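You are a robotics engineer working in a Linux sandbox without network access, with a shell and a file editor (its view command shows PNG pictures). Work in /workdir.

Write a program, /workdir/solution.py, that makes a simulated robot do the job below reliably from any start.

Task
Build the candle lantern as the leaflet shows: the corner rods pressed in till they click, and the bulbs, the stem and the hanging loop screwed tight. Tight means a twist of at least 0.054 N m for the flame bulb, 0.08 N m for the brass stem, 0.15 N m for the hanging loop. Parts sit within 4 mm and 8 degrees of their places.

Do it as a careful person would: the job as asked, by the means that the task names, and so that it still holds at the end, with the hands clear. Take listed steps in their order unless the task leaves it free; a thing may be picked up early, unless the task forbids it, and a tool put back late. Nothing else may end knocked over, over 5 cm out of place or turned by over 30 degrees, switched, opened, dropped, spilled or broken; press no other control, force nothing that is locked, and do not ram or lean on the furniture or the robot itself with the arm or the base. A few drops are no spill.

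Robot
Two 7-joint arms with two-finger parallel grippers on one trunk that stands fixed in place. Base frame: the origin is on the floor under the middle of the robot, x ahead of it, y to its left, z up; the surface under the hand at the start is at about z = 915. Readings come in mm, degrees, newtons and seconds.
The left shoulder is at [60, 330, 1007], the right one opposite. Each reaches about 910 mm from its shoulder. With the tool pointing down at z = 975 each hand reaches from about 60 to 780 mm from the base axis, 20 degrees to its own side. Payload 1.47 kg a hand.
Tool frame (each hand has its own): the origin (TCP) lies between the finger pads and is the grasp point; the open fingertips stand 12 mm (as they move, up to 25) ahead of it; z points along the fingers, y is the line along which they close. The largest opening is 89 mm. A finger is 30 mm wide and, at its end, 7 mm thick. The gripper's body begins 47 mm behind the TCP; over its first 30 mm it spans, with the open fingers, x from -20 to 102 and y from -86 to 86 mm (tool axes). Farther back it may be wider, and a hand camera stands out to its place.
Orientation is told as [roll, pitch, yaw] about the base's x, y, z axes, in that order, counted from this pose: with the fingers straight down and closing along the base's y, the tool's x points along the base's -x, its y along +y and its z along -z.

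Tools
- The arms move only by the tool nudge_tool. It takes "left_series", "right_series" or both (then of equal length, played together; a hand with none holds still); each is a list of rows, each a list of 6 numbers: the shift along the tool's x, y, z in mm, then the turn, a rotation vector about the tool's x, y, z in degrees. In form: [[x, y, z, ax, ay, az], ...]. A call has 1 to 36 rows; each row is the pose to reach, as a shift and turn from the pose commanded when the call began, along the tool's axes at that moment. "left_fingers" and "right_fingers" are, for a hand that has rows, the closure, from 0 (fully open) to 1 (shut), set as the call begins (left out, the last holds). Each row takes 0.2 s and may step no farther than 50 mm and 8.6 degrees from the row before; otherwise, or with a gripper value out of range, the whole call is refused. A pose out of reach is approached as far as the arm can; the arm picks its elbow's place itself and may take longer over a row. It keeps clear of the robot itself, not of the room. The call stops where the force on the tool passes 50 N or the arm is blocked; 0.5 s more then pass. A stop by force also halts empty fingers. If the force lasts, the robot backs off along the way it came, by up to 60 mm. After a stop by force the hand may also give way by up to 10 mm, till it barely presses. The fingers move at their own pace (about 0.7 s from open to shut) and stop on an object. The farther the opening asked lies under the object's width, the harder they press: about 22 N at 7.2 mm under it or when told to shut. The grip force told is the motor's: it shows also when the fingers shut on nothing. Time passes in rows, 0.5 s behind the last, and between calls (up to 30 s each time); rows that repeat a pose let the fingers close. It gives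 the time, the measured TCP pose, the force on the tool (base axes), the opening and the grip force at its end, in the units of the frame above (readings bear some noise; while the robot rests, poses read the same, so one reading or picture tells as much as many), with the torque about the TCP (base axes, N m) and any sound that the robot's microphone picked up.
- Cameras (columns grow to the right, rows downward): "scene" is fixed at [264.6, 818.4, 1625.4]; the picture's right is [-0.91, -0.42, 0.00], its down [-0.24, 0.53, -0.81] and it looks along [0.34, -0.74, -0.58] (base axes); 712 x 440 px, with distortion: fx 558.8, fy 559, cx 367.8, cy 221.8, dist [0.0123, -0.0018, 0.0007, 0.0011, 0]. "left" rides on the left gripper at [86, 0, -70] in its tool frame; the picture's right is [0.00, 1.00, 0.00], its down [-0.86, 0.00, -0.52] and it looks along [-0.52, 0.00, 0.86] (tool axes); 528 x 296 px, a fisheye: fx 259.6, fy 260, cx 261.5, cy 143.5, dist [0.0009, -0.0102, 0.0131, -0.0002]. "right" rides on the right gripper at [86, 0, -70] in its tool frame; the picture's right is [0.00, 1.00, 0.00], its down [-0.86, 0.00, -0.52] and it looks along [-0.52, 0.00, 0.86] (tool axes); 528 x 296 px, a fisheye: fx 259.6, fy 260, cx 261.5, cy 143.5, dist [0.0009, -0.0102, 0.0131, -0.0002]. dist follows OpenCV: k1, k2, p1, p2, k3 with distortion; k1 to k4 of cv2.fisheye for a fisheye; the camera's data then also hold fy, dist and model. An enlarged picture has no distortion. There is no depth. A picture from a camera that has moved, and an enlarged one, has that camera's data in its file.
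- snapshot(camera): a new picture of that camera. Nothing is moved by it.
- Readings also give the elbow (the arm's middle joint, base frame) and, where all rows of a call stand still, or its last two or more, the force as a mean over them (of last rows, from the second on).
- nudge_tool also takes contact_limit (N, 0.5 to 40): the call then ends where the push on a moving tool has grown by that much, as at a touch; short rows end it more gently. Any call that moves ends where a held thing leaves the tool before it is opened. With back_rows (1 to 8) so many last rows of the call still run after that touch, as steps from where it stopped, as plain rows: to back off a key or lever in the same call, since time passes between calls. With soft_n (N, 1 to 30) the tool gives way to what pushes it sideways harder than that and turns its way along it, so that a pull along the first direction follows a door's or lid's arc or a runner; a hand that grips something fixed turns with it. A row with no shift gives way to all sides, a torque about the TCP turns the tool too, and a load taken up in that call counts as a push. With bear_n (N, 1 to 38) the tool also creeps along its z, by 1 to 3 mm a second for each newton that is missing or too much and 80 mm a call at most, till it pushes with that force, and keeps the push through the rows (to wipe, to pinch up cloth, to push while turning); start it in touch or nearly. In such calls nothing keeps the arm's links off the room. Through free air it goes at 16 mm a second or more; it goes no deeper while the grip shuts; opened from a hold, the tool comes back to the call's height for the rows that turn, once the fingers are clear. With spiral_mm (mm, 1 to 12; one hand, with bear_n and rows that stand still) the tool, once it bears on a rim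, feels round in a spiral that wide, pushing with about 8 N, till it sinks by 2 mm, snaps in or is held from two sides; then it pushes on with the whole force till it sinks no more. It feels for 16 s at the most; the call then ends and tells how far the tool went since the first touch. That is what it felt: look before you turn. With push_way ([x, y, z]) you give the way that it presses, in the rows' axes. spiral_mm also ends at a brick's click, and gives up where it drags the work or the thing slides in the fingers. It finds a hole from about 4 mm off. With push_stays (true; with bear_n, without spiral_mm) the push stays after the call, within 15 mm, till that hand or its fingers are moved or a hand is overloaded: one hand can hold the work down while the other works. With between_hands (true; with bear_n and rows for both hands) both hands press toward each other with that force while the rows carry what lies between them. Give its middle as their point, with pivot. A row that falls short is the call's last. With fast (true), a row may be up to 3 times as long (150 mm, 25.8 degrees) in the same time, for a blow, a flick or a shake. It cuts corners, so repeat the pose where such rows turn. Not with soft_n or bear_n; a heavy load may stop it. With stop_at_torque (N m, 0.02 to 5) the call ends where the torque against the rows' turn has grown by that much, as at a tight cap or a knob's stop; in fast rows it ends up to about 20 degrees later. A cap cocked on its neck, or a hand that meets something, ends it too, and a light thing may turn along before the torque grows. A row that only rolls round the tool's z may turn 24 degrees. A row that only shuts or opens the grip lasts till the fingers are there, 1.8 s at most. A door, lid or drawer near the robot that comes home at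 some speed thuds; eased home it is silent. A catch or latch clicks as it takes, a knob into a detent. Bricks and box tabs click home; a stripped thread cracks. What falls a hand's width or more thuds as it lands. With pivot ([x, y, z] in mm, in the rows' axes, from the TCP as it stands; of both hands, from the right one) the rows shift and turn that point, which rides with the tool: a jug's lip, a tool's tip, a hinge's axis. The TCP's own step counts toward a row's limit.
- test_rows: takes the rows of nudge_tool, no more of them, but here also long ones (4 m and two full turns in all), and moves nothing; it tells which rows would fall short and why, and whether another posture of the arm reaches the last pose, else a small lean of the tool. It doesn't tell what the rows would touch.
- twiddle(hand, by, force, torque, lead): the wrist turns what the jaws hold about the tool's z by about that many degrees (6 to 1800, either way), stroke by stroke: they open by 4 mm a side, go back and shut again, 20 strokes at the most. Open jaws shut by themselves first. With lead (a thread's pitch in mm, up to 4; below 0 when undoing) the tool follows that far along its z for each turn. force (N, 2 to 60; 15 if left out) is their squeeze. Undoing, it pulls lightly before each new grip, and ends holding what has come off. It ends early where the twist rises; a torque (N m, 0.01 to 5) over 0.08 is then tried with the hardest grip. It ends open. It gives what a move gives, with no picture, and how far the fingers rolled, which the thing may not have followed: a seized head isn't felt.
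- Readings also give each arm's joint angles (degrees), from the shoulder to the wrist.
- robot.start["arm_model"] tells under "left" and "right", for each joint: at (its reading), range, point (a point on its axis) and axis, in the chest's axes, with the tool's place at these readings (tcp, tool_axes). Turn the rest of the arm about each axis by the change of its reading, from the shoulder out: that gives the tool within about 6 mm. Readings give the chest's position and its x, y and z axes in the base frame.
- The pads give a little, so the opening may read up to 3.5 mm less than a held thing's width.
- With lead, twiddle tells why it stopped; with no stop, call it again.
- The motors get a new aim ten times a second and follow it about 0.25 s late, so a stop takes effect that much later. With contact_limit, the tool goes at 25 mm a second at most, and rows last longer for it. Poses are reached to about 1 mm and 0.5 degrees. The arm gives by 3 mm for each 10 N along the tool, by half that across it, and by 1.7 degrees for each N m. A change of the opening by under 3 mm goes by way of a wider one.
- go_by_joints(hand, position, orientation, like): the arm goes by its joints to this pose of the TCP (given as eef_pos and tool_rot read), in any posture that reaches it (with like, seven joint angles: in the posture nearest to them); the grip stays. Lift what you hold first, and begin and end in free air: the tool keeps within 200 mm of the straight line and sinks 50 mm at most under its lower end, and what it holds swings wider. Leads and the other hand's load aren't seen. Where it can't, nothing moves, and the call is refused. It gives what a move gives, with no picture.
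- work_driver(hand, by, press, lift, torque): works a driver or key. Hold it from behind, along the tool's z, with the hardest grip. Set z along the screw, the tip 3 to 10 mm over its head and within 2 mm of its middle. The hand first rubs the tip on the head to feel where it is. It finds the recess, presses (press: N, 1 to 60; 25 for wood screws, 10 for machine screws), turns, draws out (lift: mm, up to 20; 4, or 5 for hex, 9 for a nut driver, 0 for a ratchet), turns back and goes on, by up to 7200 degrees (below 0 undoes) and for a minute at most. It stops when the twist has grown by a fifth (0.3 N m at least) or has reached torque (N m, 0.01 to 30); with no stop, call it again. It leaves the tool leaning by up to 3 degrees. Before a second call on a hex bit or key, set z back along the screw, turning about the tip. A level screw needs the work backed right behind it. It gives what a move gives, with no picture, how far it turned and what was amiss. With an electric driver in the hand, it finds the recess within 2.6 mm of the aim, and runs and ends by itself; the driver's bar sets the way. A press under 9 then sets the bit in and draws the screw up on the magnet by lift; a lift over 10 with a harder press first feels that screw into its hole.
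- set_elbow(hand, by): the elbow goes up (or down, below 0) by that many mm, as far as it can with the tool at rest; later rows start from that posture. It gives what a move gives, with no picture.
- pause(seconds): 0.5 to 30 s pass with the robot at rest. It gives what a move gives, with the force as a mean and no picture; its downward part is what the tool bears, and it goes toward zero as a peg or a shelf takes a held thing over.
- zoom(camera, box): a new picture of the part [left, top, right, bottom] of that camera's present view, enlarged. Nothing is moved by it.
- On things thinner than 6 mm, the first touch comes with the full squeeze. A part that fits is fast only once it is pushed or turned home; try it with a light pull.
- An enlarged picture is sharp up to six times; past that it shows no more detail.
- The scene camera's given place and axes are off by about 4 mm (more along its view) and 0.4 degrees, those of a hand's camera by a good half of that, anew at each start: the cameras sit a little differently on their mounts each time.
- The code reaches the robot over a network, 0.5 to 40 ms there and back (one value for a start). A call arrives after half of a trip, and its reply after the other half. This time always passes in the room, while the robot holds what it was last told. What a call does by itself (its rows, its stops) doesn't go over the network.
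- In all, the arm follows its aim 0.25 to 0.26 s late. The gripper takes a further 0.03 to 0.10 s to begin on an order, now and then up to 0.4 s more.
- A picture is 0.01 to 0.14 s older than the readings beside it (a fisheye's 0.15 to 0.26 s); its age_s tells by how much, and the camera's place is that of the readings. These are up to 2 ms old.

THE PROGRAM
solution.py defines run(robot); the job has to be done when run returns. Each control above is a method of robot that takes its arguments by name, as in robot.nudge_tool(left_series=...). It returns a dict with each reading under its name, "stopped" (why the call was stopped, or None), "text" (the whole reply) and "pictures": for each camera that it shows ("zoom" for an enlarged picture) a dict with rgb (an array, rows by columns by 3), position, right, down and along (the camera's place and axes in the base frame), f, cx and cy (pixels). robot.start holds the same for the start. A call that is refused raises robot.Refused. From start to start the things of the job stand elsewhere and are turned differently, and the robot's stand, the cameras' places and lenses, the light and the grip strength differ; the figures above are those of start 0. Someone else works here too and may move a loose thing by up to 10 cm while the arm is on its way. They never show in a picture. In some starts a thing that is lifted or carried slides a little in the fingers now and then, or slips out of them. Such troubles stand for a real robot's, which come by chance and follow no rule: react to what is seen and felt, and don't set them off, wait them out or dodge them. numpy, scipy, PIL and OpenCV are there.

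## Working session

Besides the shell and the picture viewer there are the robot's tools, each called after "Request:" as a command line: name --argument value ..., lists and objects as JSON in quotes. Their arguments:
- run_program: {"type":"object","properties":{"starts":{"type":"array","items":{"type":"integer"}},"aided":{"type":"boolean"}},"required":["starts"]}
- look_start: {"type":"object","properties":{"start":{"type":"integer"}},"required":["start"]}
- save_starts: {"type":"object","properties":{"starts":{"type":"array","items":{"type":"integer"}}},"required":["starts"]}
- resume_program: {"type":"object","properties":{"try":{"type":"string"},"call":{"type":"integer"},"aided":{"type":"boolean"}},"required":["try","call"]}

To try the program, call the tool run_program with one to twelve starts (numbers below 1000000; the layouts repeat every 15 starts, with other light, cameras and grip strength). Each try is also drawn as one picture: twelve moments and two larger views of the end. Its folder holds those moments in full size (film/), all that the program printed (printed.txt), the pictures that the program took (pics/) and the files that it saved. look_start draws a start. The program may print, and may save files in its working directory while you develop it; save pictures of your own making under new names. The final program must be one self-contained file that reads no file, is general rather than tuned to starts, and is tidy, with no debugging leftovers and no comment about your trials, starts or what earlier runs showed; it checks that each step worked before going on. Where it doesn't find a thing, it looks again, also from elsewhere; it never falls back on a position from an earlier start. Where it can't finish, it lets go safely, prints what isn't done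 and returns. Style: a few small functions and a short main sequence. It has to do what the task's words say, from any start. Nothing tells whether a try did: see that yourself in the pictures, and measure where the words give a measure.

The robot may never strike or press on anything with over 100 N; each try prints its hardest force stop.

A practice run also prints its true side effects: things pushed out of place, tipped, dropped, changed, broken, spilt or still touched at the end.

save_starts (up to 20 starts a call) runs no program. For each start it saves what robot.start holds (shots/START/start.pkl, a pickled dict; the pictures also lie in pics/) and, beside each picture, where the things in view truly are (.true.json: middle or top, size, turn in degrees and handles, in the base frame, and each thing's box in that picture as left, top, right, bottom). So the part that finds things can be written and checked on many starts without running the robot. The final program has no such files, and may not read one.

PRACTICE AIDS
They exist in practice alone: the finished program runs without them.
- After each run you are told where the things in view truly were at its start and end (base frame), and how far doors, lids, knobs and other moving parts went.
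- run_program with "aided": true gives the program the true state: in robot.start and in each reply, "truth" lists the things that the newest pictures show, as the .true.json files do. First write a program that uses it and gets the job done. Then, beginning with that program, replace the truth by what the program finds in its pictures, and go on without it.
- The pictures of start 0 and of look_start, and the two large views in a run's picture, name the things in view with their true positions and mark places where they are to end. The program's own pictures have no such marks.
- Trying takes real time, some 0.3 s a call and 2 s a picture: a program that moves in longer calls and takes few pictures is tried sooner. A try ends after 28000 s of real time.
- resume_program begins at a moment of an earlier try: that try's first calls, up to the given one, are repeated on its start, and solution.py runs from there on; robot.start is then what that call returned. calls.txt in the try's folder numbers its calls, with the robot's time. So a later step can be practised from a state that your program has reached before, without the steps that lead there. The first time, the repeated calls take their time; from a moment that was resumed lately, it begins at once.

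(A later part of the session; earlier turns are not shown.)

```bash
cd /workdir && cat src/a_head.py src/b_shapes.py src/c_vision.py
```

```text
"""Builds the candle lantern of the leaflet with two arms. Lengths are in mm, angles in degrees, poses 4 x 4 matrices."""
import functools
import itertools
import re
from dataclasses import dataclass

import cv2
import numpy as np
from scipy import ndimage
from scipy.spatial.transform import Rotation

inv, norm = np.linalg.inv, np.linalg.norm
UP = np.array([0.0, 0.0, 1.0])
TABLE = 915.0


# ---------------------------------------------------------------- poses

def frame(origin=(0, 0, 0), turn=(0, 0, 0)):
    """The pose with this origin and this rotation vector."""
    pose = np.eye(4)
    pose[:3, :3] = Rotation.from_rotvec(turn, degrees=True).as_matrix()
    pose[:3, 3] = origin
    return pose


def shift(x=0.0, y=0.0, z=0.0):
    return frame((x, y, z))


def spin(x=0.0, y=0.0, z=0.0):
    return frame(turn=(x, y, z))


def twist(pose):
    """The six numbers of a pose: its origin and its rotation vector."""
    return np.r_[pose[:3, 3], Rotation.from_matrix(pose[:3, :3]).as_rotvec(degrees=True)]


def carry(pose, points):
    return np.asarray(points, float) @ pose[:3, :3].T + pose[:3, 3]


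def unit(vectors):
    return vectors / np.maximum(norm(vectors, axis=-1, keepdims=True), 1e-9)


def bearing(vector):
    return np.degrees(np.arctan2(vector[1], vector[0]))


def wrap(angle, period=360.0):
    return (angle + period / 2) % period - period / 2


def lean(pose):
    """The angle between a pose's z and the vertical."""
    return np.degrees(np.arccos(np.clip(pose[2, 2], -1, 1)))


def moved(pose, step, pivot):
    """The pose after a shift and a turn (six numbers, base axes) about a point."""
    return frame(pivot + step[:3], step[3:]) @ shift(*-pivot) @ pose


# ---------------------------------------------------------------- shapes

PALE, GREY, YELLOW, TAN = range(4)


class Solid:
    """A closed (radius, height) profile swept round z: as a circle, or as a rectangle with these half sides."""
    GRAIN = 4

    def __init__(self, profile, colour, place=np.eye(4), sides=None):
        self.profile, self.colour, self.place, self.sides = np.array(profile, float), colour, place, sides
        angles = np.radians(np.arange(0, 360, 10))
        ring = np.array([(1, 1), (-1, 1), (-1, -1), (1, -1)]) * sides if sides else np.c_[np.cos(angles), np.sin(angles)]
        radius, height = self.profile.T
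        corner = np.dstack([radius[:, None, None] * ring, np.repeat(height[:, None], len(ring), 1)])
        corner = carry(place, corner)
        above, beside = np.roll(corner, -1, 0), np.roll(corner, -1, 1)
        across = np.c_[np.roll(ring, -1, 0) - ring, np.zeros(len(ring))] @ place[:3, :3].T
        normal = unit(np.cross(across, above - corner))
        real = np.maximum(radius, np.roll(radius, -1)) > 0
        self.edges = np.concatenate([np.stack([corner, beside, normal, np.roll(normal, 1, 0)], 2)[radius > 0],
                                     np.stack([corner, above, normal, np.roll(normal, 1, 1)], 2)[real]]).reshape(-1, 4, 3)
        self.faces = np.stack([corner, beside, above, np.roll(above, -1, 1), normal], 2)[real].reshape(-1, 5, 3)
        self.floor = height.min()
        section = np.zeros((int(np.ptp(height) * self.GRAIN) + 5, int(radius.max() * self.GRAIN) + 3), np.uint8)
        cv2.fillPoly(section, [np.rint((self.profile - (0, self.floor)) * self.GRAIN + (0, 2)).astype(np.int32)], 1)
        self.section = cv2.erode(section, np.ones((5, 5), np.uint8)) > 0

    def at(self, pose):
        return Solid(self.profile, self.colour, pose @ self.place, self.sides)

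    def holds(self, points):
        x, y, z = np.moveaxis(carry(inv(self.place), points), -1, 0)
        radius = np.maximum(abs(x) / self.sides[0], abs(y) / self.sides[1]) if self.sides else np.sqrt(x * x + y * y)
        rows, columns = self.section.shape
        return self.section[np.clip((z - self.floor) * self.GRAIN + 2.5, 0, rows - 1).astype(int),
                            np.minimum(radius * self.GRAIN + 0.5, columns - 1).astype(int)]


class Shape:
    """A thing made of solids. It looks the same after a turn of `period` about its z (0: after any turn)."""

    def __init__(self, name, solids, period=0):
        self.name, self.solids, self.period = name, solids, period
        self.edges = np.concatenate([solid.edges for solid in solids])
        self.sharp = (self.edges[:, 2] * self.edges[:, 3]).sum(1) < 0.75
        self.low, self.high = self.edges[:, 0].min(0), self.edges[:, 0].max(0)
        self.middle, self.radius = (self.low + self.high) / 2, norm(self.high - self.low) / 2
        faces = np.concatenate([solid.faces for solid in solids])
        area = norm(np.cross(faces[:, 3] - faces[:, 0], faces[:, 2] - faces[:, 1]), axis=1) / 2
        count = int(np.clip(area.sum() / 25, 150, 1500))
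        pick = np.searchsorted(np.cumsum(area), (np.arange(count) + 0.5) * area.sum() / count)
        u, v = (np.arange(count)[:, None] * (0.7549, 0.5698) % 1).T[..., None]
        a, b, c, d, self.normals = faces[pick].transpose(1, 0, 2)
        self.skin = (a * (1 - u) + b * u) * (1 - v) + (c * (1 - u) + d * u) * v
        self.cloud = np.concatenate([self.skin, self.edges[::3, 0]])
        self.colours = np.concatenate([[solid.colour] * len(solid.faces) for solid in solids])[pick]

    def hides(self, points, eye):
        """Which points (own frame) this shape hides from the eye."""
        rays = unit(eye - points)
        with np.errstate(divide="ignore", invalid="ignore"):
            walls = np.array([(self.low - points) / rays, (self.high - points) / rays])
        near, far = np.maximum(np.nanmax(walls.min(0), 1), 0.8), np.nanmin(walls.max(0), 1)
        hidden, meets = np.zeros(len(points), bool), far > near
        if meets.any():
            steps = np.linspace(0, 1, int(np.clip((far - near)[meets].max() / 1.5, 4, 48)))
            depth = near[meets, None] + (far - near)[meets, None] * steps
            samples = points[meets, None] + rays[meets, None] * depth[..., None]
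            hidden[meets] = np.any([solid.holds(samples).any(1) for solid in self.solids], 0)
        return hidden

    def outline(self, pose, eye, count):
        """Points on the edges that the eye sees, with the edges' directions (base frame)."""
        eye = carry(inv(pose), eye)
        start, end, left, right = self.edges.transpose(1, 0, 2)
        sight = unit(eye - start)
        front = np.array([(left * sight).sum(1) > 0, (right * sight).sum(1) > 0])
        shown = (front[0] != front[1]) | (self.sharp & front.any(0))
        start, along = start[shown], (end - start)[shown]
        lengths = norm(np.cross(along, sight[shown]), axis=1) + 1e-6
        marks = (np.arange(count) + 0.5) * lengths.sum() / count
        pick = np.searchsorted(np.cumsum(lengths), marks)
        points = start[pick] + along[pick] * (1 - (np.cumsum(lengths)[pick] - marks) / lengths[pick])[:, None]
        seen = ~self.hides(points, eye)
        return carry(pose, points[seen]), unit(along[pick][seen]) @ pose[:3, :3].T

    def face(self, eye, count):
        """Points on the surface that the eye sees, with their colour classes (own frame)."""
        pick = np.flatnonzero((self.normals * unit(eye - self.skin)).sum(1) > 0.4)
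        pick = pick[::max(1, len(pick) // count)]
        pick = pick[~self.hides(self.skin[pick], eye)]
        return self.skin[pick], self.colours[pick]


def tube(outer, bottom, top, inner=0.0):
    return [(inner, bottom), (outer, bottom), (outer, top), (inner, top)]


def turned(*outline):
    return [(0, outline[0][1]), *outline, (0, outline[-1][1])]


def block(low, high, colour=GREY, place=np.eye(4)):
    middle, half = np.add(low, high) / 2, np.subtract(high, low) / 2
    size = half[:2].min()
    return Solid(tube(size, low[2], high[2]), colour, place @ shift(*middle[:2]), tuple(half[:2] / size))


def wire(start, end, radius, colour):
    along = np.subtract(end, start, dtype=float)
    turn = unit(np.cross(UP, along)) * np.degrees(np.arccos(unit(along)[2]))
    return Solid(tube(radius, 0, norm(along)), colour, frame(start, turn))


def fourfold(*solids):
    return [solid.at(spin(z=90 * k)) for k in range(4) for solid in solids]


SQUARE = (1, 1)
CORNERS = [spin(z=90 * k) @ shift(66, 66) for k in range(4)]
SOCKETS = [spin(z=90 * k) @ shift(46) for k in range(4)]
ROD_HOLES = [shift(0, 100 - 50 * k, 7.5) for k in range(5)]
ARCH = [(9, 9, 50), (28, 28, 46), (46, 46, 36), (57, 57, 23), (59, 59, 12)]

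BASE = Shape("base", [
    Solid(tube(75.9, 2, 9.3), GREY, sides=SQUARE), Solid(tube(69.5, 8, 15.8, 62.6), GREY, sides=SQUARE),
    Solid(turned((6, 8), (6, 51.4), (4, 56)), GREY, sides=SQUARE), Solid(turned((3.9, 55), (3.9, 69.5), (2.7, 71)), GREY),
    *fourfold(Solid(tube(9.45, 8, 31, 5.3), GREY, CORNERS[0]))], 90)
SPACER = Shape("spacer", [Solid(tube(14.95, 0, 22, 9.1), YELLOW)])
CROSS = Shape("cross", [
    Solid(tube(12.8, 0, 28.1, 6.4), YELLOW, sides=SQUARE),
    *fourfold(Solid(tube(14.65, 13.1, 15.1), YELLOW, SOCKETS[0]), Solid(tube(7.75, 15, 60.2, 5.75), GREY, SOCKETS[0]),
              wire((12, 0, 11.8), (34, 0, 5.5), 2.7, YELLOW))], 90)
SLEEVE = Shape("sleeve", [Solid(tube(10.95, 0, 44, 8.5), PALE)])
BULB = Shape("bulb", [
    Solid(turned((2.5, 0), (4.8, 1.9), (4.8, 11.5)), GREY),
    Solid(turned((7.2, 10.6), (10.15, 15.5), (11.45, 21), (11.4, 27), (11.05, 34), (9, 42), (5.15, 51), (1.5, 57.9)), PALE)])
ROD = Shape("rod", [
    Solid(turned((3, 0), (4.45, 1.9), (4.45, 17)), GREY), Solid(tube(5.9, 16, 151), GREY),
    Solid(turned((3.95, 150), (3.95, 157), (1.1, 163)), YELLOW)])
STEM = Shape("stem", [
    Solid(turned((6.4, 0), (6.9, 0.6), (6.9, 142.1), (3.5, 144.6)), YELLOW), Solid(turned((2.9, 143), (2.9, 182.4), (2, 184)), GREY)])
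TOP = Shape("top frame", [
    Solid(tube(70, 1.7, 10.7, 62.2), GREY, sides=SQUARE), Solid(tube(13.95, 40.5, 60.2, 3.6), GREY),
    *fourfold(Solid(tube(9.45, 0, 14, 4.45), GREY, CORNERS[0]), *[wire(a, b, 3, GREY) for a, b in zip(ARCH, ARCH[1:])])], 90)
ROSETTE = Shape("rosette", [Solid(tube(17.4, 0, 8, 3.6), YELLOW)])
LOOP = Shape("loop", [
    Solid(turned((10.9, 0), (10.9, 12.3), (5, 16)), GREY),
    Solid([(13.85 + 3.1 * np.cos(a), 3.1 * np.sin(a)) for a in np.radians(np.arange(0, 360, 30))], GREY, frame((0, 0, 31.1), (90, 0, 0)))], 180)
ROD_RACK = Shape("rod rack", [block((-32, -130, 0), (32, 130, 38), TAN)], 180)
FULL_RACK = Shape("full rod rack", [*ROD_RACK.solids, *[solid.at(hole) for part, hole in zip([ROD] * 4 + [STEM], ROD_HOLES)
                                                        for solid in part.solids]], 360)
BULB_RACK = Shape("bulb rack", [block((-27, -98, 0), (27, 98, 19), TAN), *[Solid(tube(6.3, 19, 19.5), GREY, shift(0, 75 - 50 * k)) for k in range(4)]], 180)
LEAFLET = Shape("leaflet", [block((0, -210, 0), (4, 210, 300), PALE, shift(z=3) @ spin(y=28))], 360)
LEAFLET_STAND = Shape("leaflet's stand", [block((0, -215, 0), (230, 215, 25))])
FENCE = Shape("far end of the table, with the kitchen things", [block((280, 0, 0), (900, 60, 230))])


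# ---------------------------------------------------------------- seeing

def softstep(value, width):
    return np.clip(0.5 + value / width, 0, 1)


class Picture:
    """An enlarged picture, taken from a pose. `blockers` are the (shape, pose) pairs that stand in its view."""

    def __init__(self, data, pose, blockers=()):
        self.pose, self.blockers = pose, list(blockers)
        self.focal, self.centre = data["f"], np.array([data["cx"], data["cy"]]) - 0.3
        self.image = cv2.GaussianBlur(np.asarray(data["rgb"], np.float32), (0, 0), 0.9)
        self.cache = {}

    @property
    def eye(self):
        return self.pose[:3, 3]

    def project(self, points):
        local = (points - self.eye) @ self.pose[:3, :3]
        return local[..., :2] / np.maximum(local[..., 2:], 1.0) * self.focal + self.centre

    def grain(self, point):
        """Millimetres per pixel at a point."""
        return max((point - self.eye) @ self.pose[:3, 2], 1.0) / self.focal

    def frames(self, pixels, margin=3):
        return ((pixels > margin) & (pixels < np.array(self.image.shape[1::-1]) - 1 - margin)).all(-1)

    def shows(self, points, others=()):
        shown = self.frames(self.project(points))
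        for shape, pose in [*self.blockers, *others]:
            if shown.any():
                shown[shown] = ~shape.hides(carry(inv(pose), points[shown]), carry(inv(pose), self.eye))
        return shown

    def normals(self, points, directions):
        along = unit(self.project(points + 0.1 * directions) - self.project(points))
        return np.c_[-along[:, 1], along[:, 0]]

    def edge_maps(self, scale):
        """For eight directions, how clearly (0 to 255) an edge runs near each pixel of the picture shrunk by `scale`."""
        if scale not in self.cache:
            small = cv2.resize(self.image, None, fx=1 / scale, fy=1 / scale, interpolation=cv2.INTER_AREA)
            dx, dy = cv2.Scharr(small, -1, 1, 0) / 32, cv2.Scharr(small, -1, 0, 1) / 32
            slope = np.array([norm(dx * np.cos(a) + dy * np.sin(a), axis=2) for a in np.radians(np.arange(8) * 22.5)])
            slope = np.maximum(slope - np.roll(slope, 4, 0) - 1.5, 0)
            self.cache[scale] = (255 * slope / (slope + 5)).astype(np.uint8)
        return self.cache[scale]

    def colour_maps(self):
        """How pale, grey, yellow and tan (0 to 255) each pixel is beside the table's pinkish wood."""
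        if "colours" not in self.cache:
            red, green, blue = np.log(cv2.GaussianBlur(self.image, (0, 0), 1) + 10).transpose(2, 0, 1)
            pink, gold = red - green, green - blue
            wood = (gold < 0.3) & (green > np.percentile(green, 35))
            wood &= pink >= np.percentile(pink[wood], 40)
            gold -= np.median(gold[wood])
            yellow, tan = softstep(gold - 0.2, 0.1), softstep(gold - 0.08, 0.08)
            tint, light = np.median(pink[wood]), green - np.median(green[wood])
            plain = softstep(tint - min(0.055, 0.4 * tint) - pink, 0.04)
            pale, grey = plain * softstep(light + 0.45, 0.2), np.maximum(plain * softstep(0.1 - light, 0.1), softstep(-0.35 - light, 0.2))
            self.cache["colours"] = (255 * np.array([pale * (1 - yellow), grey * (1 - yellow), yellow, tan])).astype(np.uint8)
        return self.cache["colours"]

    def nearest_edges(self, pixels, normals, span):
        """The distance along each normal to the clearest edge within `span` pixels, and its strength."""
        steps = np.arange(-span - 2, span + 3.0)
        grid = (pixels[:, None] + normals[:, None] * steps[:, None]).astype(np.float32)
        side = np.c_[normals[:, 1], -normals[:, 0]][:, None].astype(np.float32)
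        strip = sum(cv2.remap(self.image, grid + k * side, None, cv2.INTER_CUBIC, borderMode=cv2.BORDER_REPLICATE) for k in (-1.5, 0, 1.5)) / 3
        slope = norm(strip[:, 2:] - strip[:, :-2], axis=2) / 2
        before, here, after = slope[:, :-2], slope[:, 1:-1], slope[:, 2:]
        peaks = np.where((here >= before) & (here > after), here, 0)
        best = np.arange(len(pixels)), np.argmax(peaks / (peaks + 10) * np.exp(-(steps[2:-2] / (span + 1)) ** 2), 1)
        bend = np.minimum(before[best] - 2 * here[best] + after[best], -1e-6)
        return steps[2:-2][best[1]] + np.clip((before[best] - after[best]) / (2 * bend), -0.5, 0.5), peaks[best]


def sample(maps, layers, picture, points, offsets, scale=1):
    """The mean (0 to 1) of the maps under the points for each offset of the points, and the share of them in the picture."""
    turn = picture.pose[:3, :3].astype(np.float32)
    x, y, z = np.moveaxis((points - picture.eye).astype(np.float32) @ turn + (offsets.astype(np.float32) @ turn)[:, None], -1, 0)
    zoom = picture.focal / scale / np.maximum(z, 1)
    column, row = ((c * zoom + (middle + 0.5) / scale).astype(int) for c, middle in zip((x, y), picture.centre.astype(np.float32)))
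    inside = (column > 0) & (row > 0) & (column < maps.shape[2]) & (row < maps.shape[1])
    values = maps[layers, row * inside, column * inside] * inside
    return values.sum(1) / 255 / np.maximum(inside.sum(1), 1), inside.mean(1)


@functools.cache
def sketch(shape, direction):
    """A shape's edge points with their directions and its face points with their colours, as seen from afar."""
    eye = shape.middle + 450 * unit(np.array(direction))
    return shape.outline(np.eye(4), eye, 70 + int(shape.radius)), shape.face(eye, 14 + int(shape.radius / 4))


def edge_score(picture, points, directions, offsets, step):
    """How clearly the picture shows these edges at each offset (NaN where they are out of view)."""
    if len(points) < 9:
        return np.full(len(offsets), np.nan)
    scale = int(np.clip(0.7 * step / picture.grain(points.mean(0)), 1, 8))
    layers = np.rint(bearing(picture.normals(points, directions).T) / 22.5).astype(int) % 8
    value, share = sample(picture.edge_maps(scale), layers, picture, points, offsets, scale)
    return np.where(share > 0.5, value, np.nan)


def likeness(shape, pose, picture, offsets, step):
    """How well colours and edges show the shape at the pose plus each offset (NaN where it is out of view)."""
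    scores = np.full(len(offsets), np.nan)
    live = picture.frames(picture.project(carry(pose, shape.middle) + offsets), -40)
    (points, directions), (face, colours) = sketch(shape, tuple(np.rint(8 * unit(carry(inv(pose), picture.eye) - shape.middle))))
    if live.any() and len(face):
        weight, share = sample(picture.colour_maps(), colours, picture, carry(pose, face), offsets[live])
        scores[live] = np.where(share > 0.6, 0, np.nan)
        likely = (share > 0.6) & (weight > 0.25)
        live[live] = likely
        if live.any():
            edges = edge_score(picture, carry(pose, points), directions @ pose[:3, :3].T, offsets[live], step)
            scores[live] = edges * np.minimum(0.4 + weight[likely], 1)
    return scores


def scan(shape, stances, pictures, area, step=2.5, others=()):
    """Places on the table where the pictures together show the shape in one of the stances: (score, pose), best first."""
    xs, ys = (np.arange(low, high, step) for low, high in area)
    grid = np.stack([*np.meshgrid(xs, ys, indexing="ij"), np.zeros((len(xs), len(ys)))], -1)
    size = int(130 / step)
    best, which = np.zeros(grid.shape[:2]), np.zeros(grid.shape[:2], int)
    sparse, middle = max(1, int(8 / step)), carry(stances[0], shape.middle)[2]
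    probes = grid[::sparse, ::sparse] + (0, 0, TABLE + middle)
    open_to = [np.kron(picture.shows(probes.reshape(-1, 3), others).reshape(probes.shape[:2]), np.ones((sparse, sparse), bool))[:len(xs), :len(ys)]
               for picture in pictures]
    for number, stance in enumerate(stances):
        total, views = np.zeros_like(best), np.zeros_like(best)
        for picture, seen in zip(pictures, open_to):
            scores = np.full_like(best, np.nan)
            for i, j in itertools.product(range(0, len(xs), size), range(0, len(ys), size)):
                cell = grid[i:i + size, j:j + size]
                if not seen[i:i + size, j:j + size].any():
                    continue
                centre = cell.mean((0, 1))
                scores[i:i + size, j:j + size] = likeness(shape, shift(*centre[:2], TABLE) @ stance, picture,
                                                          (cell - centre).reshape(-1, 3), step).reshape(cell.shape[:2])
            seen = seen & np.isfinite(scores)
            scores = np.nan_to_num(scores)
            total += seen * (0.15 * scores + 0.85 * ndimage.maximum_filter(scores, 2 * int(5 / step) + 1))
            views += seen
        total /= views + 0.2
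        which[total > best] = number
        best = np.maximum(best, total)
    peaks = np.argwhere((best == ndimage.maximum_filter(best, int(20 / step) | 1)) & (best > 0.15))
    found = [(best[i, j], shift(xs[i], ys[j], TABLE) @ stances[which[i, j]]) for i, j in peaks]
    return sorted(found, key=lambda item: -item[0])


def snap(shape, poses, picture, axes, reach, step, others=()):
    """Of the poses, shifted along the axes within `reach`, the one that the picture shows best."""
    marks = np.arange(-reach, reach + 0.01, step)
    offsets = np.array(list(itertools.product(marks, repeat=len(axes)))) @ np.asarray(axes, float)
    scores = np.zeros((len(poses), len(offsets)))
    for number, pose in enumerate(poses):
        points, directions = shape.outline(pose, picture.eye, 70 + int(shape.radius))
        shown = picture.shows(points, others)
        scores[number] = np.nan_to_num(edge_score(picture, points[shown], directions[shown], offsets, step))
    number, best = np.unravel_index(np.argmax(scores - 1e-4 * norm(offsets, axis=1)), scores.shape)
    return shift(*offsets[best]) @ poses[number]


def match(shape, pose, picture, span, others=()):
    """The shape's visible edge points, their normals in the picture, and the misses and strengths of the edges found there."""
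    points, directions = shape.outline(pose, picture.eye, 250 + int(5 * shape.radius))
    shown = picture.shows(points, others)
    points, normals = points[shown], picture.normals(points[shown], directions[shown])
    if not len(points):
        return points, normals, np.zeros(0), np.zeros(0)
    pixels = int(np.clip(np.ceil(span / picture.grain(points.mean(0))), 2, 16))
    return points, normals, *picture.nearest_edges(picture.project(points), normals, pixels)


def fit(shape, pose, pictures, freedom, axes=np.eye(3), pivot=None, others=(), spans=(2.5, 1.6, 1.0, 0.7, 0.5)):
    """Lays the shape's edges onto the pictures' edges. `freedom` is how far the pose may be off along and about the axes.
    Gives the pose and the share of the shape's edges that the pictures confirm."""
    pivot = carry(pose, shape.middle) if pivot is None else pivot
    basis = np.kron(np.eye(2), axes) * freedom
    first, state, share = pose, np.zeros(6), 0.0
    for span in spans:
        rows, misses, weights, grains = [], [], [], []
        for picture in pictures:
            points, normals, miss, strength = match(shape, pose, picture, span, others)
            slope = np.stack([((picture.project(points + 0.1 * e) - picture.project(points)) * normals).sum(1) * 10 for e in np.eye(3)], 1)
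            rows.append(np.c_[slope, np.radians(np.cross(points - pivot, slope))] @ basis)
            misses.append(miss)
            weights.append(softstep(strength - 3, 3))
            grains.append(np.full(len(miss), picture.grain(pivot)))
        rows, misses, weights, grains = map(np.concatenate, (rows, misses, weights, grains))
        if len(rows) < 20:
            return first, 0.0
        change, scatter = np.zeros(6), np.maximum(0.3 * span / grains, 0.5)
        for _ in range(6):
            trust = 0.1 * weights / (scatter ** 2 + (misses - rows @ change) ** 2)
            change = np.linalg.solve(rows.T * trust @ rows + np.eye(6), rows.T * trust @ misses - state)
        state += change
        pose = moved(first, basis @ state, pivot)
        share = np.mean(weights * (abs(misses - rows @ change) < np.maximum(0.35 / grains, 1.0)))
    return pose, share


ON_TABLE, FREE = (10, 10, 0, 0, 0, 10), (10, 10, 10, 3, 3, 10)


def turns(shape, pose, within, step):
    """The pose turned about the vertical through its middle, as far as that shows on the shape."""
    period = shape.period if lean(pose) < 30 else 360
    within = min(within, period / 2)
    return [moved(pose, np.array([0, 0, 0, 0, 0, angle]), carry(pose, shape.middle))
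            for angle in (np.arange(-within, within + 0.01, step) if period else [0])]


def pin_down(shape, pose, picture, reach=10.0, others=()):
    """The exact pose of a thing that is about at this pose and at this height."""
    pose = snap(shape, turns(shape, pose, 8 + 200 / shape.radius, 150 / shape.radius), picture, np.eye(3)[:2], reach, 1.0, others)
    return fit(shape, pose, [picture], ON_TABLE, others=others)
```

```bash
cd /workdir && cat src/d_room.py src/e_hand.py
```

```text
# ---------------------------------------------------------------- room for the hands

class Thing:
    """A shape at a pose. One with a host moves with it."""

    def __init__(self, shape, pose, host=None):
        self.shape, self.host, self.failed_grasps = shape, host, []
        self.pose = pose

    @property
    def pose(self):
        return self.host.pose @ self.seat if self.host else self.seat

    @pose.setter
    def pose(self, pose):
        self.seat = inv(self.host.pose) @ pose if self.host else pose

    def __iter__(self):
        return iter((self.shape, self.pose))

    @property
    def middle(self):
        return carry(self.pose, self.shape.middle)

    @property
    def lying(self):
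        return lean(self.pose) > 30

    @property
    def root(self):
        return self.host.root if self.host else self


class Relief:
    """The heights of the things on the table, widened by each of the gaps."""
    CELL, CORNER, SIZE = 2.0, np.array([100.0, -700.0]), (480, 700)
    GAPS = (2, 4, 6, 9, 12, 16, 22, 30)

    def __init__(self, things):
        heights = np.zeros(self.SIZE, np.float32)
        for shape, pose in things:
            points = carry(pose, shape.cloud)
            np.maximum.at(heights, self.cells(points), points[:, 2])
        self.layers = [cv2.dilate(heights, cv2.getStructuringElement(cv2.MORPH_ELLIPSE, (gap + 1 | 1,) * 2)) + gap for gap in self.GAPS]

    def cells(self, points):
        return tuple(np.clip(((points[:, :2] - self.CORNER) / self.CELL).astype(int), 0, np.subtract(self.SIZE, 1)).T)

    def top(self, point):
        return self.layers[0][self.cells(point[None])][0] - self.GAPS[0]

    def gap(self, points):
        """How far the points keep from all things."""
        cells, clear = self.cells(points), -1
        for gap, layer in zip(self.GAPS, self.layers):
            if (points[:, 2] < layer[cells]).any() or points[:, 2].min() < TABLE + 1:
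                break
            clear = gap
        return clear

    def rise(self, points):
        """How far the points have to go up to keep the widest gap, and to pass over any small part that is not known."""
        return max((self.layers[-1][self.cells(points)] - points[:, 2]).max(), TABLE + 78 - points[:, 2].min(), 0)


def fingertip(opening):
    """How far the fingertips stand ahead of the TCP."""
    return np.interp(opening, (0, 13, 31, 53, 89), (24, 25, 24.5, 22, 12))


@functools.cache
def gripper(opening):
    """The shape of the fingers at an opening, in the tool frame."""
    tip, pad = fingertip(opening), opening / 2
    elbow = [np.interp(opening, (0, 13, 31, 53, 89), values) for values in ((51, 58, 66, 74, 86), (-42, -43, -47, -55, -70))]
    finger = [block((-15.5, pad, tip - 41), (15.5, pad + 7, tip)), block((-8, pad, tip - 41), (8, pad + 13.5, tip - 10)),
              block((-14, pad, tip - 55), (14, pad + 16, tip - 36)), block((-14, elbow[0] - 25, elbow[1] - 25), (14, elbow[0], elbow[1] + 5)),
              *[wire((x, pad + 8, tip - 45), (x, elbow[0] - 8, elbow[1] - 3), 8, GREY) for x in (-7, 7)]]
    return Shape("fingers", [solid.at(spin(z=turn)) for turn in (0, 180) for solid in finger])


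class Fingertips:
    """The straight pieces of the open fingertips' outline, as the hand's own camera sees it (tool frame)."""
    ONE = np.array([[(15, 52.63, 3), (15, 52.63, 11)], [(15, 47.5, 12), (15, 51.4, 12)],
                    [(10.6, 44.45, 11.14), (-10.6, 44.45, 11.14)], [(-13.64, 44.45, 8), (-13.64, 44.45, -13)]])
    LINES, middle, radius = np.concatenate([ONE, ONE * (1, -1, 1)]), np.zeros(3), 30

    @classmethod
    def outline(cls, pose, _eye, count):
        start, end = carry(pose, cls.LINES).transpose(1, 0, 2)
        return np.concatenate(np.linspace(start, end, count // 8)), np.tile(unit(end - start), (count // 8, 1))


HAND_BODY = Shape("hand", [
    block((-25, -52, -80), (25, 52, -47)), block((-38, -52, -160), (38, 52, -75)), block((-58, -18, -122), (-30, 18, -80)),
    block((70, -17, -104), (114, 17, -60)), block((30, -17, -135), (80, 17, -85)), Solid(tube(46, -290, -160), GREY)])
BALL = unit(np.array(list(itertools.product((-1, -0.4, 0.4, 1), (-1, -0.4, 0.4, 1), (-1, -0.4, 0.3)))))


def aimed(point, heading, tilt=0.0):
    """The tool pose at a point, with the camera toward the heading and the fingers tilted that way."""
    return frame(point, (0, 0, heading)) @ spin(x=180) @ spin(y=tilt)


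class Arm:
    """Where an arm can go and what room it takes."""
    UPPER, FORE, WRIST, CRANK, FOLDED = 297.6, 351.2, 246.8, 76.0, 140.0

    def __init__(self, shoulder):
        self.shoulder = np.array(shoulder, float)

    def wrist(self, pose):
        behind = pose[:3, 3] - self.WRIST * pose[:3, 2]
        home = self.shoulder - behind
        return behind + self.CRANK * unit(home - (home @ pose[:3, 2]) * pose[:3, 2])

    def slack(self, pose):
        """How much farther the arm could stretch."""
        return self.UPPER + self.FORE - norm(self.wrist(pose) - self.shoulder)

    def bearings(self, pose):
        """The tool's lean as a rotation vector, and the camera's heading: its azimuth plus the last joint's turn."""
        swing = Rotation.align_vectors(pose[:3, 2], -UP)[0]
        azimuth = bearing(pose[:3, 3] - self.WRIST * pose[:3, 2] - self.shoulder)
        return swing.as_rotvec(degrees=True), azimuth, wrap(bearing(swing.inv().apply(pose[:3, 0])) - azimuth)

    def links(self, pose):
        """Points on the wrist and the forearm."""
        wrist = self.wrist(pose)
        span, along = min(norm(wrist - self.shoulder), self.UPPER + self.FORE), unit(wrist - self.shoulder)
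        part = (span ** 2 + self.UPPER ** 2 - self.FORE ** 2) / (2 * span)
        elbow = self.shoulder + part * along + np.sqrt(max(self.UPPER ** 2 - part ** 2, 0)) * unit(UP - along[2] * along)
        centres = np.linspace(wrist, elbow, 9)
        return (centres[:, None] + 48 * BALL).reshape(-1, 3)

    def bulk(self, pose, opening):
        """Points on the fingers, the hand and the arm."""
        return np.concatenate([carry(pose, gripper(round(opening)).skin[::2]), carry(pose, HAND_BODY.skin), self.links(pose)])

    def leaned(self, pose, slack=12.0, pivot=None):
        """The pose, with the fingers leaned outward (about the TCP or a pivot) as far as the arm needs to reach it."""
        pivot = pose[:3, 3] if pivot is None else pivot
        axis = unit(np.cross(pivot - self.shoulder, UP))
        for angle in range(0, 70, 2):
            result = moved(pose, np.r_[0, 0, 0, angle * axis], pivot)
            if self.slack(result) >= slack:
                break
        return result

    def between(self, start, end):
        """Poses along the straight way between two, turning the way that the last joint allows."""
        leans, azimuths, windings = zip(self.bearings(start), self.bearings(end))
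        headings = np.add(azimuths, windings)
        turn = abs(headings[1] - headings[0]) + norm(leans[1] - leans[0])
        count = int(max(norm(end[:3, 3] - start[:3, 3]) / 20, turn / 4)) + 2
        return [frame(point, swing) @ aimed((0, 0, 0), heading) for point, swing, heading
                in zip(np.linspace(start[:3, 3], end[:3, 3], count), np.linspace(*leans, count), np.linspace(*headings, count))]

    def route(self, start, end, relief, bulk):
        """A way from one pose to another: up, across clear of all things, and down. `bulk` gives the points that move."""
        poses = self.between(start, end)
        heights = np.array([pose[2, 3] for pose in poses])
        for number, pose in enumerate(poses):
            while (rise := relief.rise(bulk(self.leaned(shift(z=heights[number] - pose[2, 3]) @ pose)))) > 1 and heights[number] < TABLE + 520:
                heights[number] += min(rise + 1, 25)
        heights = ndimage.maximum_filter1d(heights, 3)
        heights = np.minimum(np.maximum.accumulate(heights), np.maximum.accumulate(heights[::-1])[::-1])
        way = [shift(z=height - pose[2, 3]) @ pose for height, pose in zip(heights, poses)]
        up, down = (np.linspace(a, b, int(abs(a[2, 3] - b[2, 3]) / 20) + 2)[1:-1] for a, b in ((start, way[0]), (way[-1], end)))
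        return [self.leaned(pose, min(12.0, self.slack(start), self.slack(end))) for pose in (*up, *way, *down)] + [end]


def paced(start, poses, stride=45.0, turn=8.0):
    """Evenly spaced poses along a way, near enough to each other for the rows of a call."""
    poses = [start, *poses]
    steps = [twist(inv(a) @ b) for a, b in zip(poses, poses[1:])]
    marks = np.cumsum([0] + [max(norm(step[:3]) / stride, norm(step[3:]) / turn) + 1e-9 for step in steps])
    result = []
    for mark in np.linspace(0, marks[-1], int(marks[-1]) + 2)[1:]:
        number = min(np.searchsorted(marks, mark) - 1, len(steps) - 1)
        part = steps[number] * (mark - marks[number]) / (marks[number + 1] - marks[number])
        result.append(poses[number] @ frame(part[:3], part[3:]))
    return result


# ---------------------------------------------------------------- hands

class Trouble(Exception):
    """A step did not work. `missing` is a thing that has to be looked for."""

    def __init__(self, text, missing=None):
        super().__init__(text)
        self.missing = missing


CAMERA = frame((86, 0, -70)) @ spin(y=-31.15) @ spin(z=90)
LENS_SIZE = np.array([528, 296])


class Hand(Arm):
    """An arm with its gripper and its camera. `load` is the thing it holds, with its pose in the tool frame, and `origin`
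    that thing where it was taken. `aim` is where the tool has been told to be, which it reaches with some scatter."""

    def __init__(self, bench, side):
        super().__init__(np.add(bench.reading["arm_model"][side]["point"][0], bench.reading["chest position"]))
        self.bench, self.side, self.camera = bench, side, CAMERA
        self.aim, self.load, self.origin = self.pose, None, None
        given = bench.reading["pictures"][side]
        self.lens, self.lens_centre = given["f"], np.array([given["cx"], given["cy"]])

    def read(self, name):
        return np.array(self.bench.reading[f"{self.side}_{name}"], float)

    @property
    def pose(self):
        pose = frame(self.read("eef_pos"))
        pose[:3, :3] = Rotation.from_euler("xyz", self.read("tool_rot"), degrees=True).as_matrix() * (-1, 1, -1)
        return pose

    @property
    def opening(self):
        return float(self.read("opening"))

    def act(self, name, **arguments):
        """Uses one of the robot's own controls on this hand."""
        reply = self.bench.call(name, hand=self.side, **arguments)
        self.aim = self.pose
        return reply

    def follow(self, poses, opening=None, **options):
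        """Plays the poses as rows; tells why the hand stopped, if it did."""
        if opening is not None:
            options[f"{self.side}_fingers"] = float(np.interp(opening, (0, 12.7, 31.2, 52.7, 89), (1, 0.85, 0.65, 0.4, 0)))
        for part in np.array_split(np.array(poses), (len(poses) + 35) // 36):
            rows = [twist(inv(self.aim) @ pose).tolist() for pose in part]
            reply = self.bench.call("nudge_tool", **{f"{self.side}_series": rows}, **options)
            miss, yielding = twist(inv(part[-1]) @ self.pose), "bear_n" in options
            stop = reply["stopped"] or ("it fell short" if norm(miss) > 14 and not yielding else None)
            lasting = np.interp(norm(miss[:3]), (1, 2.5), (0.4, 1))
            self.aim = self.pose if stop or yielding else part[-1] @ frame(lasting * miss[:3], 0.6 * miss[3:])
            if stop:
                break
        return stop

    def slide(self, goal, stride=45.0, **options):
        return self.follow(paced(self.aim, [goal], stride), **options)

    def settle(self, goal, tries=3):
        """Corrects the pose till the TCP, or the foot of the held thing, is well at the goal."""
        foot = self.load.pose[:, 3] if self.load else (0, 0, 0, 1)
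        for _ in range(tries):
            if norm(((self.pose - goal) @ foot)[:3] * (1, 1, 0.4)) < 0.8 and norm(twist(inv(goal) @ self.pose)[3:]) < 0.6:
                break
            self.slide(goal, 20)

    def descend(self, goal, force=5.0, stride=5.0):
        """Moves gently toward a pose till it meets something; gives how far above the pose it ends."""
        self.slide(goal, stride, contact_limit=force)
        return self.pose[2, 3] - goal[2, 3]

    def press(self, force, rows, **options):
        """Pushes straight down with a force."""
        self.follow([self.aim] * rows, bear_n=force, push_way=(-self.aim[2, :3]).tolist(), **options)

    def lift(self, height, stride=20.0):
        self.slide(self.leaned(shift(z=height) @ self.aim, 4), stride)

    def grip(self, opening):
        self.follow([self.aim] * 2, opening)

    def travel(self, goal, opening=None):
        """Goes to a pose over all that stands on the table."""
        def bulk(pose):
            held = [carry(pose @ self.load.pose, self.load.shape.cloud)] if self.load else []
            return np.concatenate([self.bulk(pose, max(self.opening, opening or 0)), *held])

        self.bench.clear_for(self)
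        stop = self.follow(paced(self.aim, self.route(self.aim, goal, Relief(self.bench.things), bulk)) + [goal] * 2, opening)
        if abs(self.read("joint angles")[2]) > 20:
            self.bench.call("set_elbow", hand=self.side, by=200)
            self.follow([self.aim] * 2)
        if stop:
            raise Trouble(f"the {self.side} hand was stopped on its way: {stop}")

    def park(self):
        """Goes up and aside, out of the other hand's way."""
        side = np.sign(self.shoulder[1])
        goal = aimed(self.shoulder + (230, 150 * side, 250), 30 * side)
        if norm(goal[:3, 3] - self.pose[:3, 3]) > 20:
            self.bench.at_work = self
            self.travel(goal)

    def look(self, point, radius):
        """An enlarged picture of a ball round a point."""
        x, y, z = carry(inv(self.pose @ CAMERA), point)
        middle = self.lens_centre + self.lens * np.arctan2(np.hypot(x, y), z) * unit(np.array([x, y]))
        middle, half = np.clip(middle, 25, LENS_SIZE - 25), self.lens * np.arctan(radius / norm([x, y, z]))
        box = np.clip([middle - half, middle + half], 0, LENS_SIZE).astype(int)
        data = self.bench.call("zoom", camera=self.side, box=box.ravel().tolist())["pictures"]["zoom"]
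        return Picture(data, self.pose @ self.camera, [(gripper(round(self.opening)), self.pose)])

    def view(self, point, radius, winding, tilt, distance):
        """Brings the camera of the empty hand to a distance from a point, or as near as there is room, and takes a picture."""
        point, relief = np.array(point, float), Relief(self.bench.things)
        heading = bearing(point - self.shoulder) + winding
        for distance in range(distance, distance + 300, 20):
            camera = carry(aimed((0, 0, 0), heading, tilt) @ CAMERA, (0, 0, distance))
            goal = self.leaned(aimed(point - camera, heading, tilt), pivot=point)
            if not relief.rise(self.bulk(goal, 89)):
                break
        self.travel(goal, 89)
        return self.look(point, radius)


class Bench:
    """The robot and what is known of the table: fixtures, loose parts and the lantern as far as it is built."""

    def __init__(self, robot):
        self.robot, self.reading, self.clicks, self.surveys = robot, dict(robot.start), 0, 0
        self.fixtures, self.loose, self.lantern = [], [], []
        self.hands, self.at_work = [Hand(self, "left"), Hand(self, "right")], None

    @property
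    def things(self):
        return self.fixtures + self.loose + self.lantern

    def besides(self, *things):
        return [thing for thing in self.things if thing not in things]

    def stock(self, shape):
        return [thing for thing in self.loose if thing.shape is shape]

    def built(self, shape):
        return [thing for thing in self.lantern if thing.shape is shape]

    def nearest(self, point):
        return min(self.hands, key=lambda hand: norm(hand.shoulder - point))

    def call(self, name, **arguments):
        try:
            reply = getattr(self.robot, name)(**arguments)
        except self.robot.Refused as refusal:
            raise Trouble(f"the robot refused {name}: {refusal}") from refusal
        self.reading.update(reply)
        self.clicks += bool(re.search("heard:.*(snap|click)", reply["text"]))
        trace(self, name, arguments, reply)  #DBG
        return reply

    def clear_for(self, hand):
        """Makes the room over the table free for one hand."""
        if self.at_work is not hand:
            self.hands[hand is self.hands[0]].park()
            self.at_work = hand
```

```bash
cd /workdir && cat src/f_find.py; cat dbg.py; ls runs/026_start69
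```

```text
# ---------------------------------------------------------------- finding things

AREA = np.array([(270.0, 860.0), (-450.0, 600.0)])
SURVEY = {"left": ((410, 50, 125), (690, 50, 125), (690, 360, 125), (410, 360, 100), (450, 230, 0), (720, 300, 0), (410, 360, -100), (690, 360, -125)),
          "right": ((410, -260, -100), (690, -260, -125), (690, 50, -125), (410, 50, -125), (450, -170, 0), (730, -240, 0), (410, -260, 100), (690, -260, 125))}
SMALL_PARTS = [SPACER, *[SLEEVE] * 4, *[BULB] * 4, ROSETTE, LOOP]
LYING = {SLEEVE: 90, BULB: 96, SPACER: 90, ROD: 90, STEM: 90}


def survey(bench):
    """Pictures of the whole table, each place from several sides and from above, and each time from a little elsewhere."""
    turn = (0, -22, 18)[bench.surveys % 3]
    bench.surveys += 1
    return [hand.view((x, y, TABLE + 10), 220, winding + turn, 0 if winding else 30, 440 if winding else 400)
            for hand in bench.hands for x, y, winding in SURVEY[hand.side]]


def resting(shape, tilt):
    """The shape tipped by an angle, at rest on the plane z = 0 with its middle over the origin."""
    pose = spin(y=tilt) @ shift(z=-shape.middle[2])
    return shift(z=-carry(pose, shape.cloud)[:, 2].min()) @ pose if tilt else np.eye(4)


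def stances(shape, tilt, step, within=180):
    """The shape at rest in a tilt, turned about the vertical in steps that move its rim by about two of `step`."""
    period = min(360 if tilt else shape.period, 2 * within)
    count = max(1, int(period * np.radians(shape.radius) / (2.2 * step)))
    return [spin(z=period * (k / count - 0.5)) @ resting(shape, tilt) for k in range(count)]


def confirm(shape, pose, pictures, others, freedom=ON_TABLE):
    """The pose that the pictures agree on, and how well they show the shape there."""
    probes = carry(pose, shape.skin[::8])
    views = [picture for picture in pictures if picture.shows(probes, others).mean() > 0.5]
    if not views:
        return pose, 0.0
    pose = fit(shape, pose, views, freedom, others=others, spans=(6, 4, 2.5, 1.5))[0]
    shares = sorted(fit(shape, pose, [view], (2, 2, 0, 0, 0, 2), others=others, spans=(3, 2, 1.2))[1] for view in views)
    return pose, 0.5 * shares[-1] + 0.5 * sum(shares) / (len(shares) + 0.2)


def find_large(shape, pictures, others, area=AREA, step=6.0, within=180):
    """The one thing of a large shape, or None."""
    found = scan(shape, stances(shape, 0, step, within), pictures, area, step, others)
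    found = [(score, *confirm(shape, pose, pictures, others)) for score, pose in found[:3] if score > 0.7 * found[0][0]]
    score, pose, share = max(found, key=lambda item: item[0] + item[2], default=(0, None, 0))
    log("large", shape.name, round(score, 2), round(share, 2), pose)  #DBG
    return Thing(shape, pose) if score + share > 0.7 else None


def sightings(shape, tilt, pictures, others, area, count):
    """The best places for a shape at rest in one tilt, clear of the other things: (merit, thing)."""
    relief, result = Relief(others), []
    found = scan(shape, stances(shape, tilt, 2.5), pictures, area, 2.5, others)
    for score, pose in [item for item in found if relief.top(carry(item[1], shape.middle)) < TABLE + 12][:count]:
        pose, share = confirm(shape, pose, pictures, others, (10, 10, 4 * (tilt > 0), 0, 0, 10))
        result.append((score + share - 0.1 * (tilt > 0), Thing(shape, pose)))
    return result


def inspect(bench, thing, others):
    """Looks at a doubtful or lying thing from two sides and from close by; tells whether it is there."""
    shape, hand = thing.shape, bench.nearest(thing.middle)
    pictures = [hand.view(thing.middle, shape.radius + 25, winding, 0, 200) for winding in (55, -55)]
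    floor = carry(thing.pose, shape.cloud)[:, 2].min() - TABLE
    guesses = [shift(z=height - floor) @ thing.pose for height in (range(0, 25, 4) if thing.lying else [0])]
    freedom = (3, 3, 3, 2, 2, 3) if thing.lying else (3, 3, 0, 0, 0, 3)
    pose, share = max((fit(shape, pin_down(shape, guess, pictures[0], 14, others)[0], pictures, freedom, others=others) for guess in guesses),
                      key=lambda item: item[1])
    log("inspect", shape.name, pose, round(share, 2), show=(pictures[1], [(shape, pose)]))  #DBG
    thing.pose = pose
    return share > 0.55 and carry(pose, shape.cloud)[:, 2].min() < max(Relief(others).top(thing.middle), TABLE) + 12


def choose(seen, wanted, accept):
    """The best of the sightings that are accepted: no two in one place, and of each shape at most as many as `wanted` lists."""
    chosen, wanted = [], list(wanted)
    for merit, thing in sorted(seen, key=lambda item: -item[0]):
        if thing.shape in wanted and all(norm(thing.middle - other.middle) > 20 for other in chosen) and accept(merit, thing):
            wanted.remove(thing.shape)
            chosen.append(thing)
    return chosen


def find_small(bench, wanted, pictures, others, area=AREA):
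    """Loose parts on the table, standing or lying."""
    seen = [item for shape in set(wanted) for item in sightings(shape, 0, pictures, others, area, wanted.count(shape) + 4)]
    sure = choose(seen, wanted, lambda merit, _: merit > 1.2)
    for shape in set(wanted) & set(LYING):
        if missing := wanted.count(shape) - sum(thing.shape is shape for thing in sure):
            seen += sightings(shape, LYING[shape], pictures, others, area, missing + 5)
    log("small", [(thing.shape.name, round(merit, 2), *thing.middle[:2].round(), round(lean(thing.pose))) for merit, thing in sorted(seen, key=lambda item: -item[0]) if merit > 0.7][:14])  #DBG
    return choose(seen, wanted, lambda merit, thing: (merit > 1.2 and not thing.lying) or (merit > 0.7 and inspect(bench, thing, others)))


def search(bench, thing):
    """Finds a thing that is not where it was, first round that place and then on the whole table; tells whether it did."""
    def find(pictures, area):
        if thing.shape in (BASE, CROSS, TOP):
            return find_large(thing.shape, pictures, others, area)
        return next(iter(find_small(bench, [thing.shape], pictures, others, area)), None)

    place, others = np.r_[thing.middle[:2], TABLE + 10], [other for other in bench.besides(thing) if other.root is not thing]
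    near = [bench.nearest(place).view(place, 140 + thing.shape.radius, winding, 0, 380) for winding in (110, 0, -110)]
    found = find(near, place[:2, None] + (-130, 130)) or find(survey(bench), AREA)
    if found:
        alike = [found.pose @ spin(z=turn) for turn in range(0, 360, thing.shape.period or 360)]
        thing.pose = max(alike, key=lambda pose: pose[:3, 0] @ thing.pose[:3, 0])
    return bool(found)


def supply(bench, shape):
    """The loose parts of a shape; where none is known, the table is searched for one."""
    if not bench.stock(shape):
        bench.loose += find_small(bench, [shape], survey(bench), bench.things)
    if not bench.stock(shape):
        raise Trouble(f"no {shape.name} was found")
    return bench.stock(shape)


def calibrate(hand):
    """Measures, on the open fingertips, how the hand's camera sits on its mount."""
    for winding in (None, 60, -60):
        if winding:
            hand.view(hand.shoulder * (0, 0.4, 0) + (450, 0, TABLE), 100, winding, 0, 400)
        tool, picture = hand.pose, hand.look(hand.pose[:3, 3], 70)
        picture.blockers = []
        seen = snap(Fingertips, [tool], picture, tool[:3, :3].T, 7.7, 0.7)
        seen, share = fit(Fingertips, seen, [picture], (3, 3, 3, 0.1, 0.1, 0.1), tool[:3, :3], tool[:3, 3], spans=(1.6, 1, 0.7, 0.5))
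        log("mount", hand.side, twist(inv(tool) @ seen), round(share, 2))  #DBG
        if share > 0.8:
            hand.camera = inv(seen) @ picture.pose
            return
    raise Trouble(f"the {hand.side} camera could not be calibrated")


def find_large_things(bench, pictures):
    """Finds the leaflet, the racks and the large parts."""
    wide = [hand.view((830, 130, TABLE + 90), 420, winding, -15, 520) for hand, winding in zip(bench.hands[::-1], (-140, 140))]
    found = [find_large(LEAFLET, wide, [], ((680, 940), (-150, 450)), 8, 30)]
    for shape, within in ((BASE, 180), (FULL_RACK, 40), (CROSS, 180), (TOP, 180), (BULB_RACK, 40)):
        found.append(find_large(shape, pictures, [thing for thing in found if thing], within=within))
    if None in found[:5]:
        raise Trouble("the leaflet, the rod rack and the large parts were not all found")
    leaflet, base, rack, cross, top, bulb_rack = found
    fence = Thing(FENCE, shift(0, max(cross.middle[1], top.middle[1]) + 170, TABLE))
    bench.fixtures = [leaflet, Thing(LEAFLET_STAND, leaflet.pose), fence, Thing(ROD_RACK, rack.pose), *[bulb_rack] * bool(bulb_rack)]
    bench.loose = [base, cross, top, *[Thing(shape, rack.pose @ hole) for shape, hole in zip([ROD] * 4 + [STEM], ROD_HOLES)]]


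def take_stock(bench):
    """Calibrates both cameras and finds everything on the table."""
    for hand in bench.hands:
        calibrate(hand)
    pictures = survey(bench)
    find_large_things(bench, pictures)
    bench.loose += find_small(bench, SMALL_PARTS, pictures, bench.things)
import os,time,pickle
import numpy as np,cv2
STATE={'n':0,'t':0,'bench':None}
def fmt(v):
    if isinstance(v,np.ndarray) and v.ndim==0: v=float(v)
    if isinstance(v,np.ndarray) and v.shape==(4,4):
        return f"<{v[0,3]:.1f},{v[1,3]:.1f},{v[2,3]-915:.1f} y{np.degrees(np.arctan2(v[1,0],v[0,0])):.1f} l{np.degrees(np.arccos(np.clip(v[2,2],-1,1))):.1f}>"
    if isinstance(v,(np.ndarray,list,tuple)): return '['+' '.join(fmt(x) for x in v)+']'
    if isinstance(v,(float,np.floating)): return f'{v:.2f}'.rstrip('0').rstrip('.') if abs(v)<10 else f'{v:.1f}'.rstrip('0').rstrip('.')
    return str(v)
def log(*a,show=None):
    open('log.txt','a').write(f"{STATE['n']} {STATE['t']:.0f}s "+' '.join(fmt(x) for x in a)+'\n')
    if show:
        pic=show[0];im=pic.image.clip(0,255).astype(np.uint8)
        for (sh,po),col in zip(show[1],[(0,255,0),(255,0,255),(0,200,255)]*9):
            P,_=sh.outline(po,pic.eye,300+int(3*sh.radius));P=P[pic.shows(P,[o for o in (show[2] if len(show)>2 else []) if tuple(o)[0] is not sh])]
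            for u in pic.project(P): cv2.circle(im,tuple((u*16).astype(int)),8,col,-1,cv2.LINE_AA,4)
        cv2.imwrite(f"o{STATE['n']:03d}_{a[0].strip()}.jpg",im[...,::-1])
def trace(bench,name,args,r):
    STATE['n']+=1;STATE['t']=bench.reading['time'];STATE['bench']=bench
    x=' | '.join(l for l in r['text'].split('\n') if not l.startswith(('left_','right_','chest','time','left joints','right joints','stops so far')) and l.strip())
    x=x.replace("the force on the tool changed by as much as was asked; the commanded pose now lies on the row's line, as far along as the tool got",'touch')
    s=args.get('hand') or args.get('camera') or ('left' if 'left_series' in args else 'right' if 'right_series' in args else bench.at_work.side)
    R=bench.reading
    if s in('left','right'):
        open('trace.txt','a').write(f"{STATE['n']} {R['time']} {name} {s} rows={len(args.get(s+'_series',[]))} {({k:v for k,v in args.items() if 'series' not in k})} p={R[s+'_eef_pos']} r={R[s+'_tool_rot']} F={R[s+'_ft_force']} M={R[s+'_moment']} o={R[s+'_opening']} g={R[s+'_grip_force']} J={R[s+'_joint angles']} {x if name!='zoom' else ''}\n")
    if name not in('zoom','set_elbow') and x and not x.endswith('touch'): log('   !',name,x[:260])
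    if name=='zoom':
        h=[h for h in bench.hands if h.side==s]
        if h: pickle.dump((STATE['n'],s,h[0].pose,h[0].opening,h[0].camera,r.get('truth'),h[0].load and (h[0].load.shape.name,h[0].load.pose),[(t.shape.name,t.pose) for t in bench.things]),open('zooms.pkl','ab'))
calls.txt
film.png
log.txt
o049_locate.jpg
o063_locate.jpg
o066_locate.jpg
o080_locate.jpg
o083_locate.jpg
o097_locate.jpg
o099_locate.jpg
o108_host.jpg
o108_load.jpg
o114_check.jpg
o116_locate.jpg
o125_host.jpg
o125_load.jpg
o130_check.jpg
o133_locate.jpg
o142_host.jpg
o142_load.jpg
o147_check.jpg
o149_locate.jpg
o156_host.jpg
o156_load.jpg
o163_check.jpg
o165_locate.jpg
o174_host.jpg
o174_load.jpg
o179_check.jpg
o181_locate.jpg
o189_host.jpg
o189_load.jpg
o196_check.jpg
o198_locate.jpg
o209_host.jpg
o209_load.jpg
o215_check.jpg
o217_host.jpg
o225_locate.jpg
o234_host.jpg
o234_load.jpg
o241_check.jpg
o243_host.jpg
o249_locate.jpg
o261_host.jpg
o261_load.jpg
o270_check.jpg
o274_host.jpg
o281_locate.jpg
o292_host.jpg
o292_load.jpg
o298_check.jpg
o302_host.jpg
o311_host.jpg
o315_host.jpg
o328_host.jpg
o331_locate.jpg
o343_host.jpg
o343_load.jpg
o352_check.jpg
o354_locate.jpg
o364_host.jpg
o364_load.jpg
o369_check.jpg
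o371_locate.jpg
o380_host.jpg
o380_load.jpg
o386_check.jpg
o388_locate.jpg
o398_host.jpg
o398_load.jpg
o403_check.jpg
o405_locate.jpg
o417_host.jpg
o417_load.jpg
o424_check.jpg
o426_host.jpg
o436_locate.jpg
o448_host.jpg
o448_load.jpg
o453_check.jpg
o458_locate.jpg
o468_host.jpg
o468_load.jpg
o477_check.jpg
o480_locate.jpg
o491_host.jpg
o491_load.jpg
o501_check.jpg
o505_check.jpg
o509_check.jpg
o527_inspect.jpg
o532_inspect.jpg
o543_inspect.jpg
o551_inspect.jpg
o594_inspect.jpg
o598_inspect.jpg
o602_inspect.jpg
o606_inspect.jpg
o608_host.jpg
o618_host.jpg
o626_host.jpg
o636_host.jpg
o645_host.jpg
o652_host.jpg
printed.txt
solution.py
trace.txt
zooms.pkl
```

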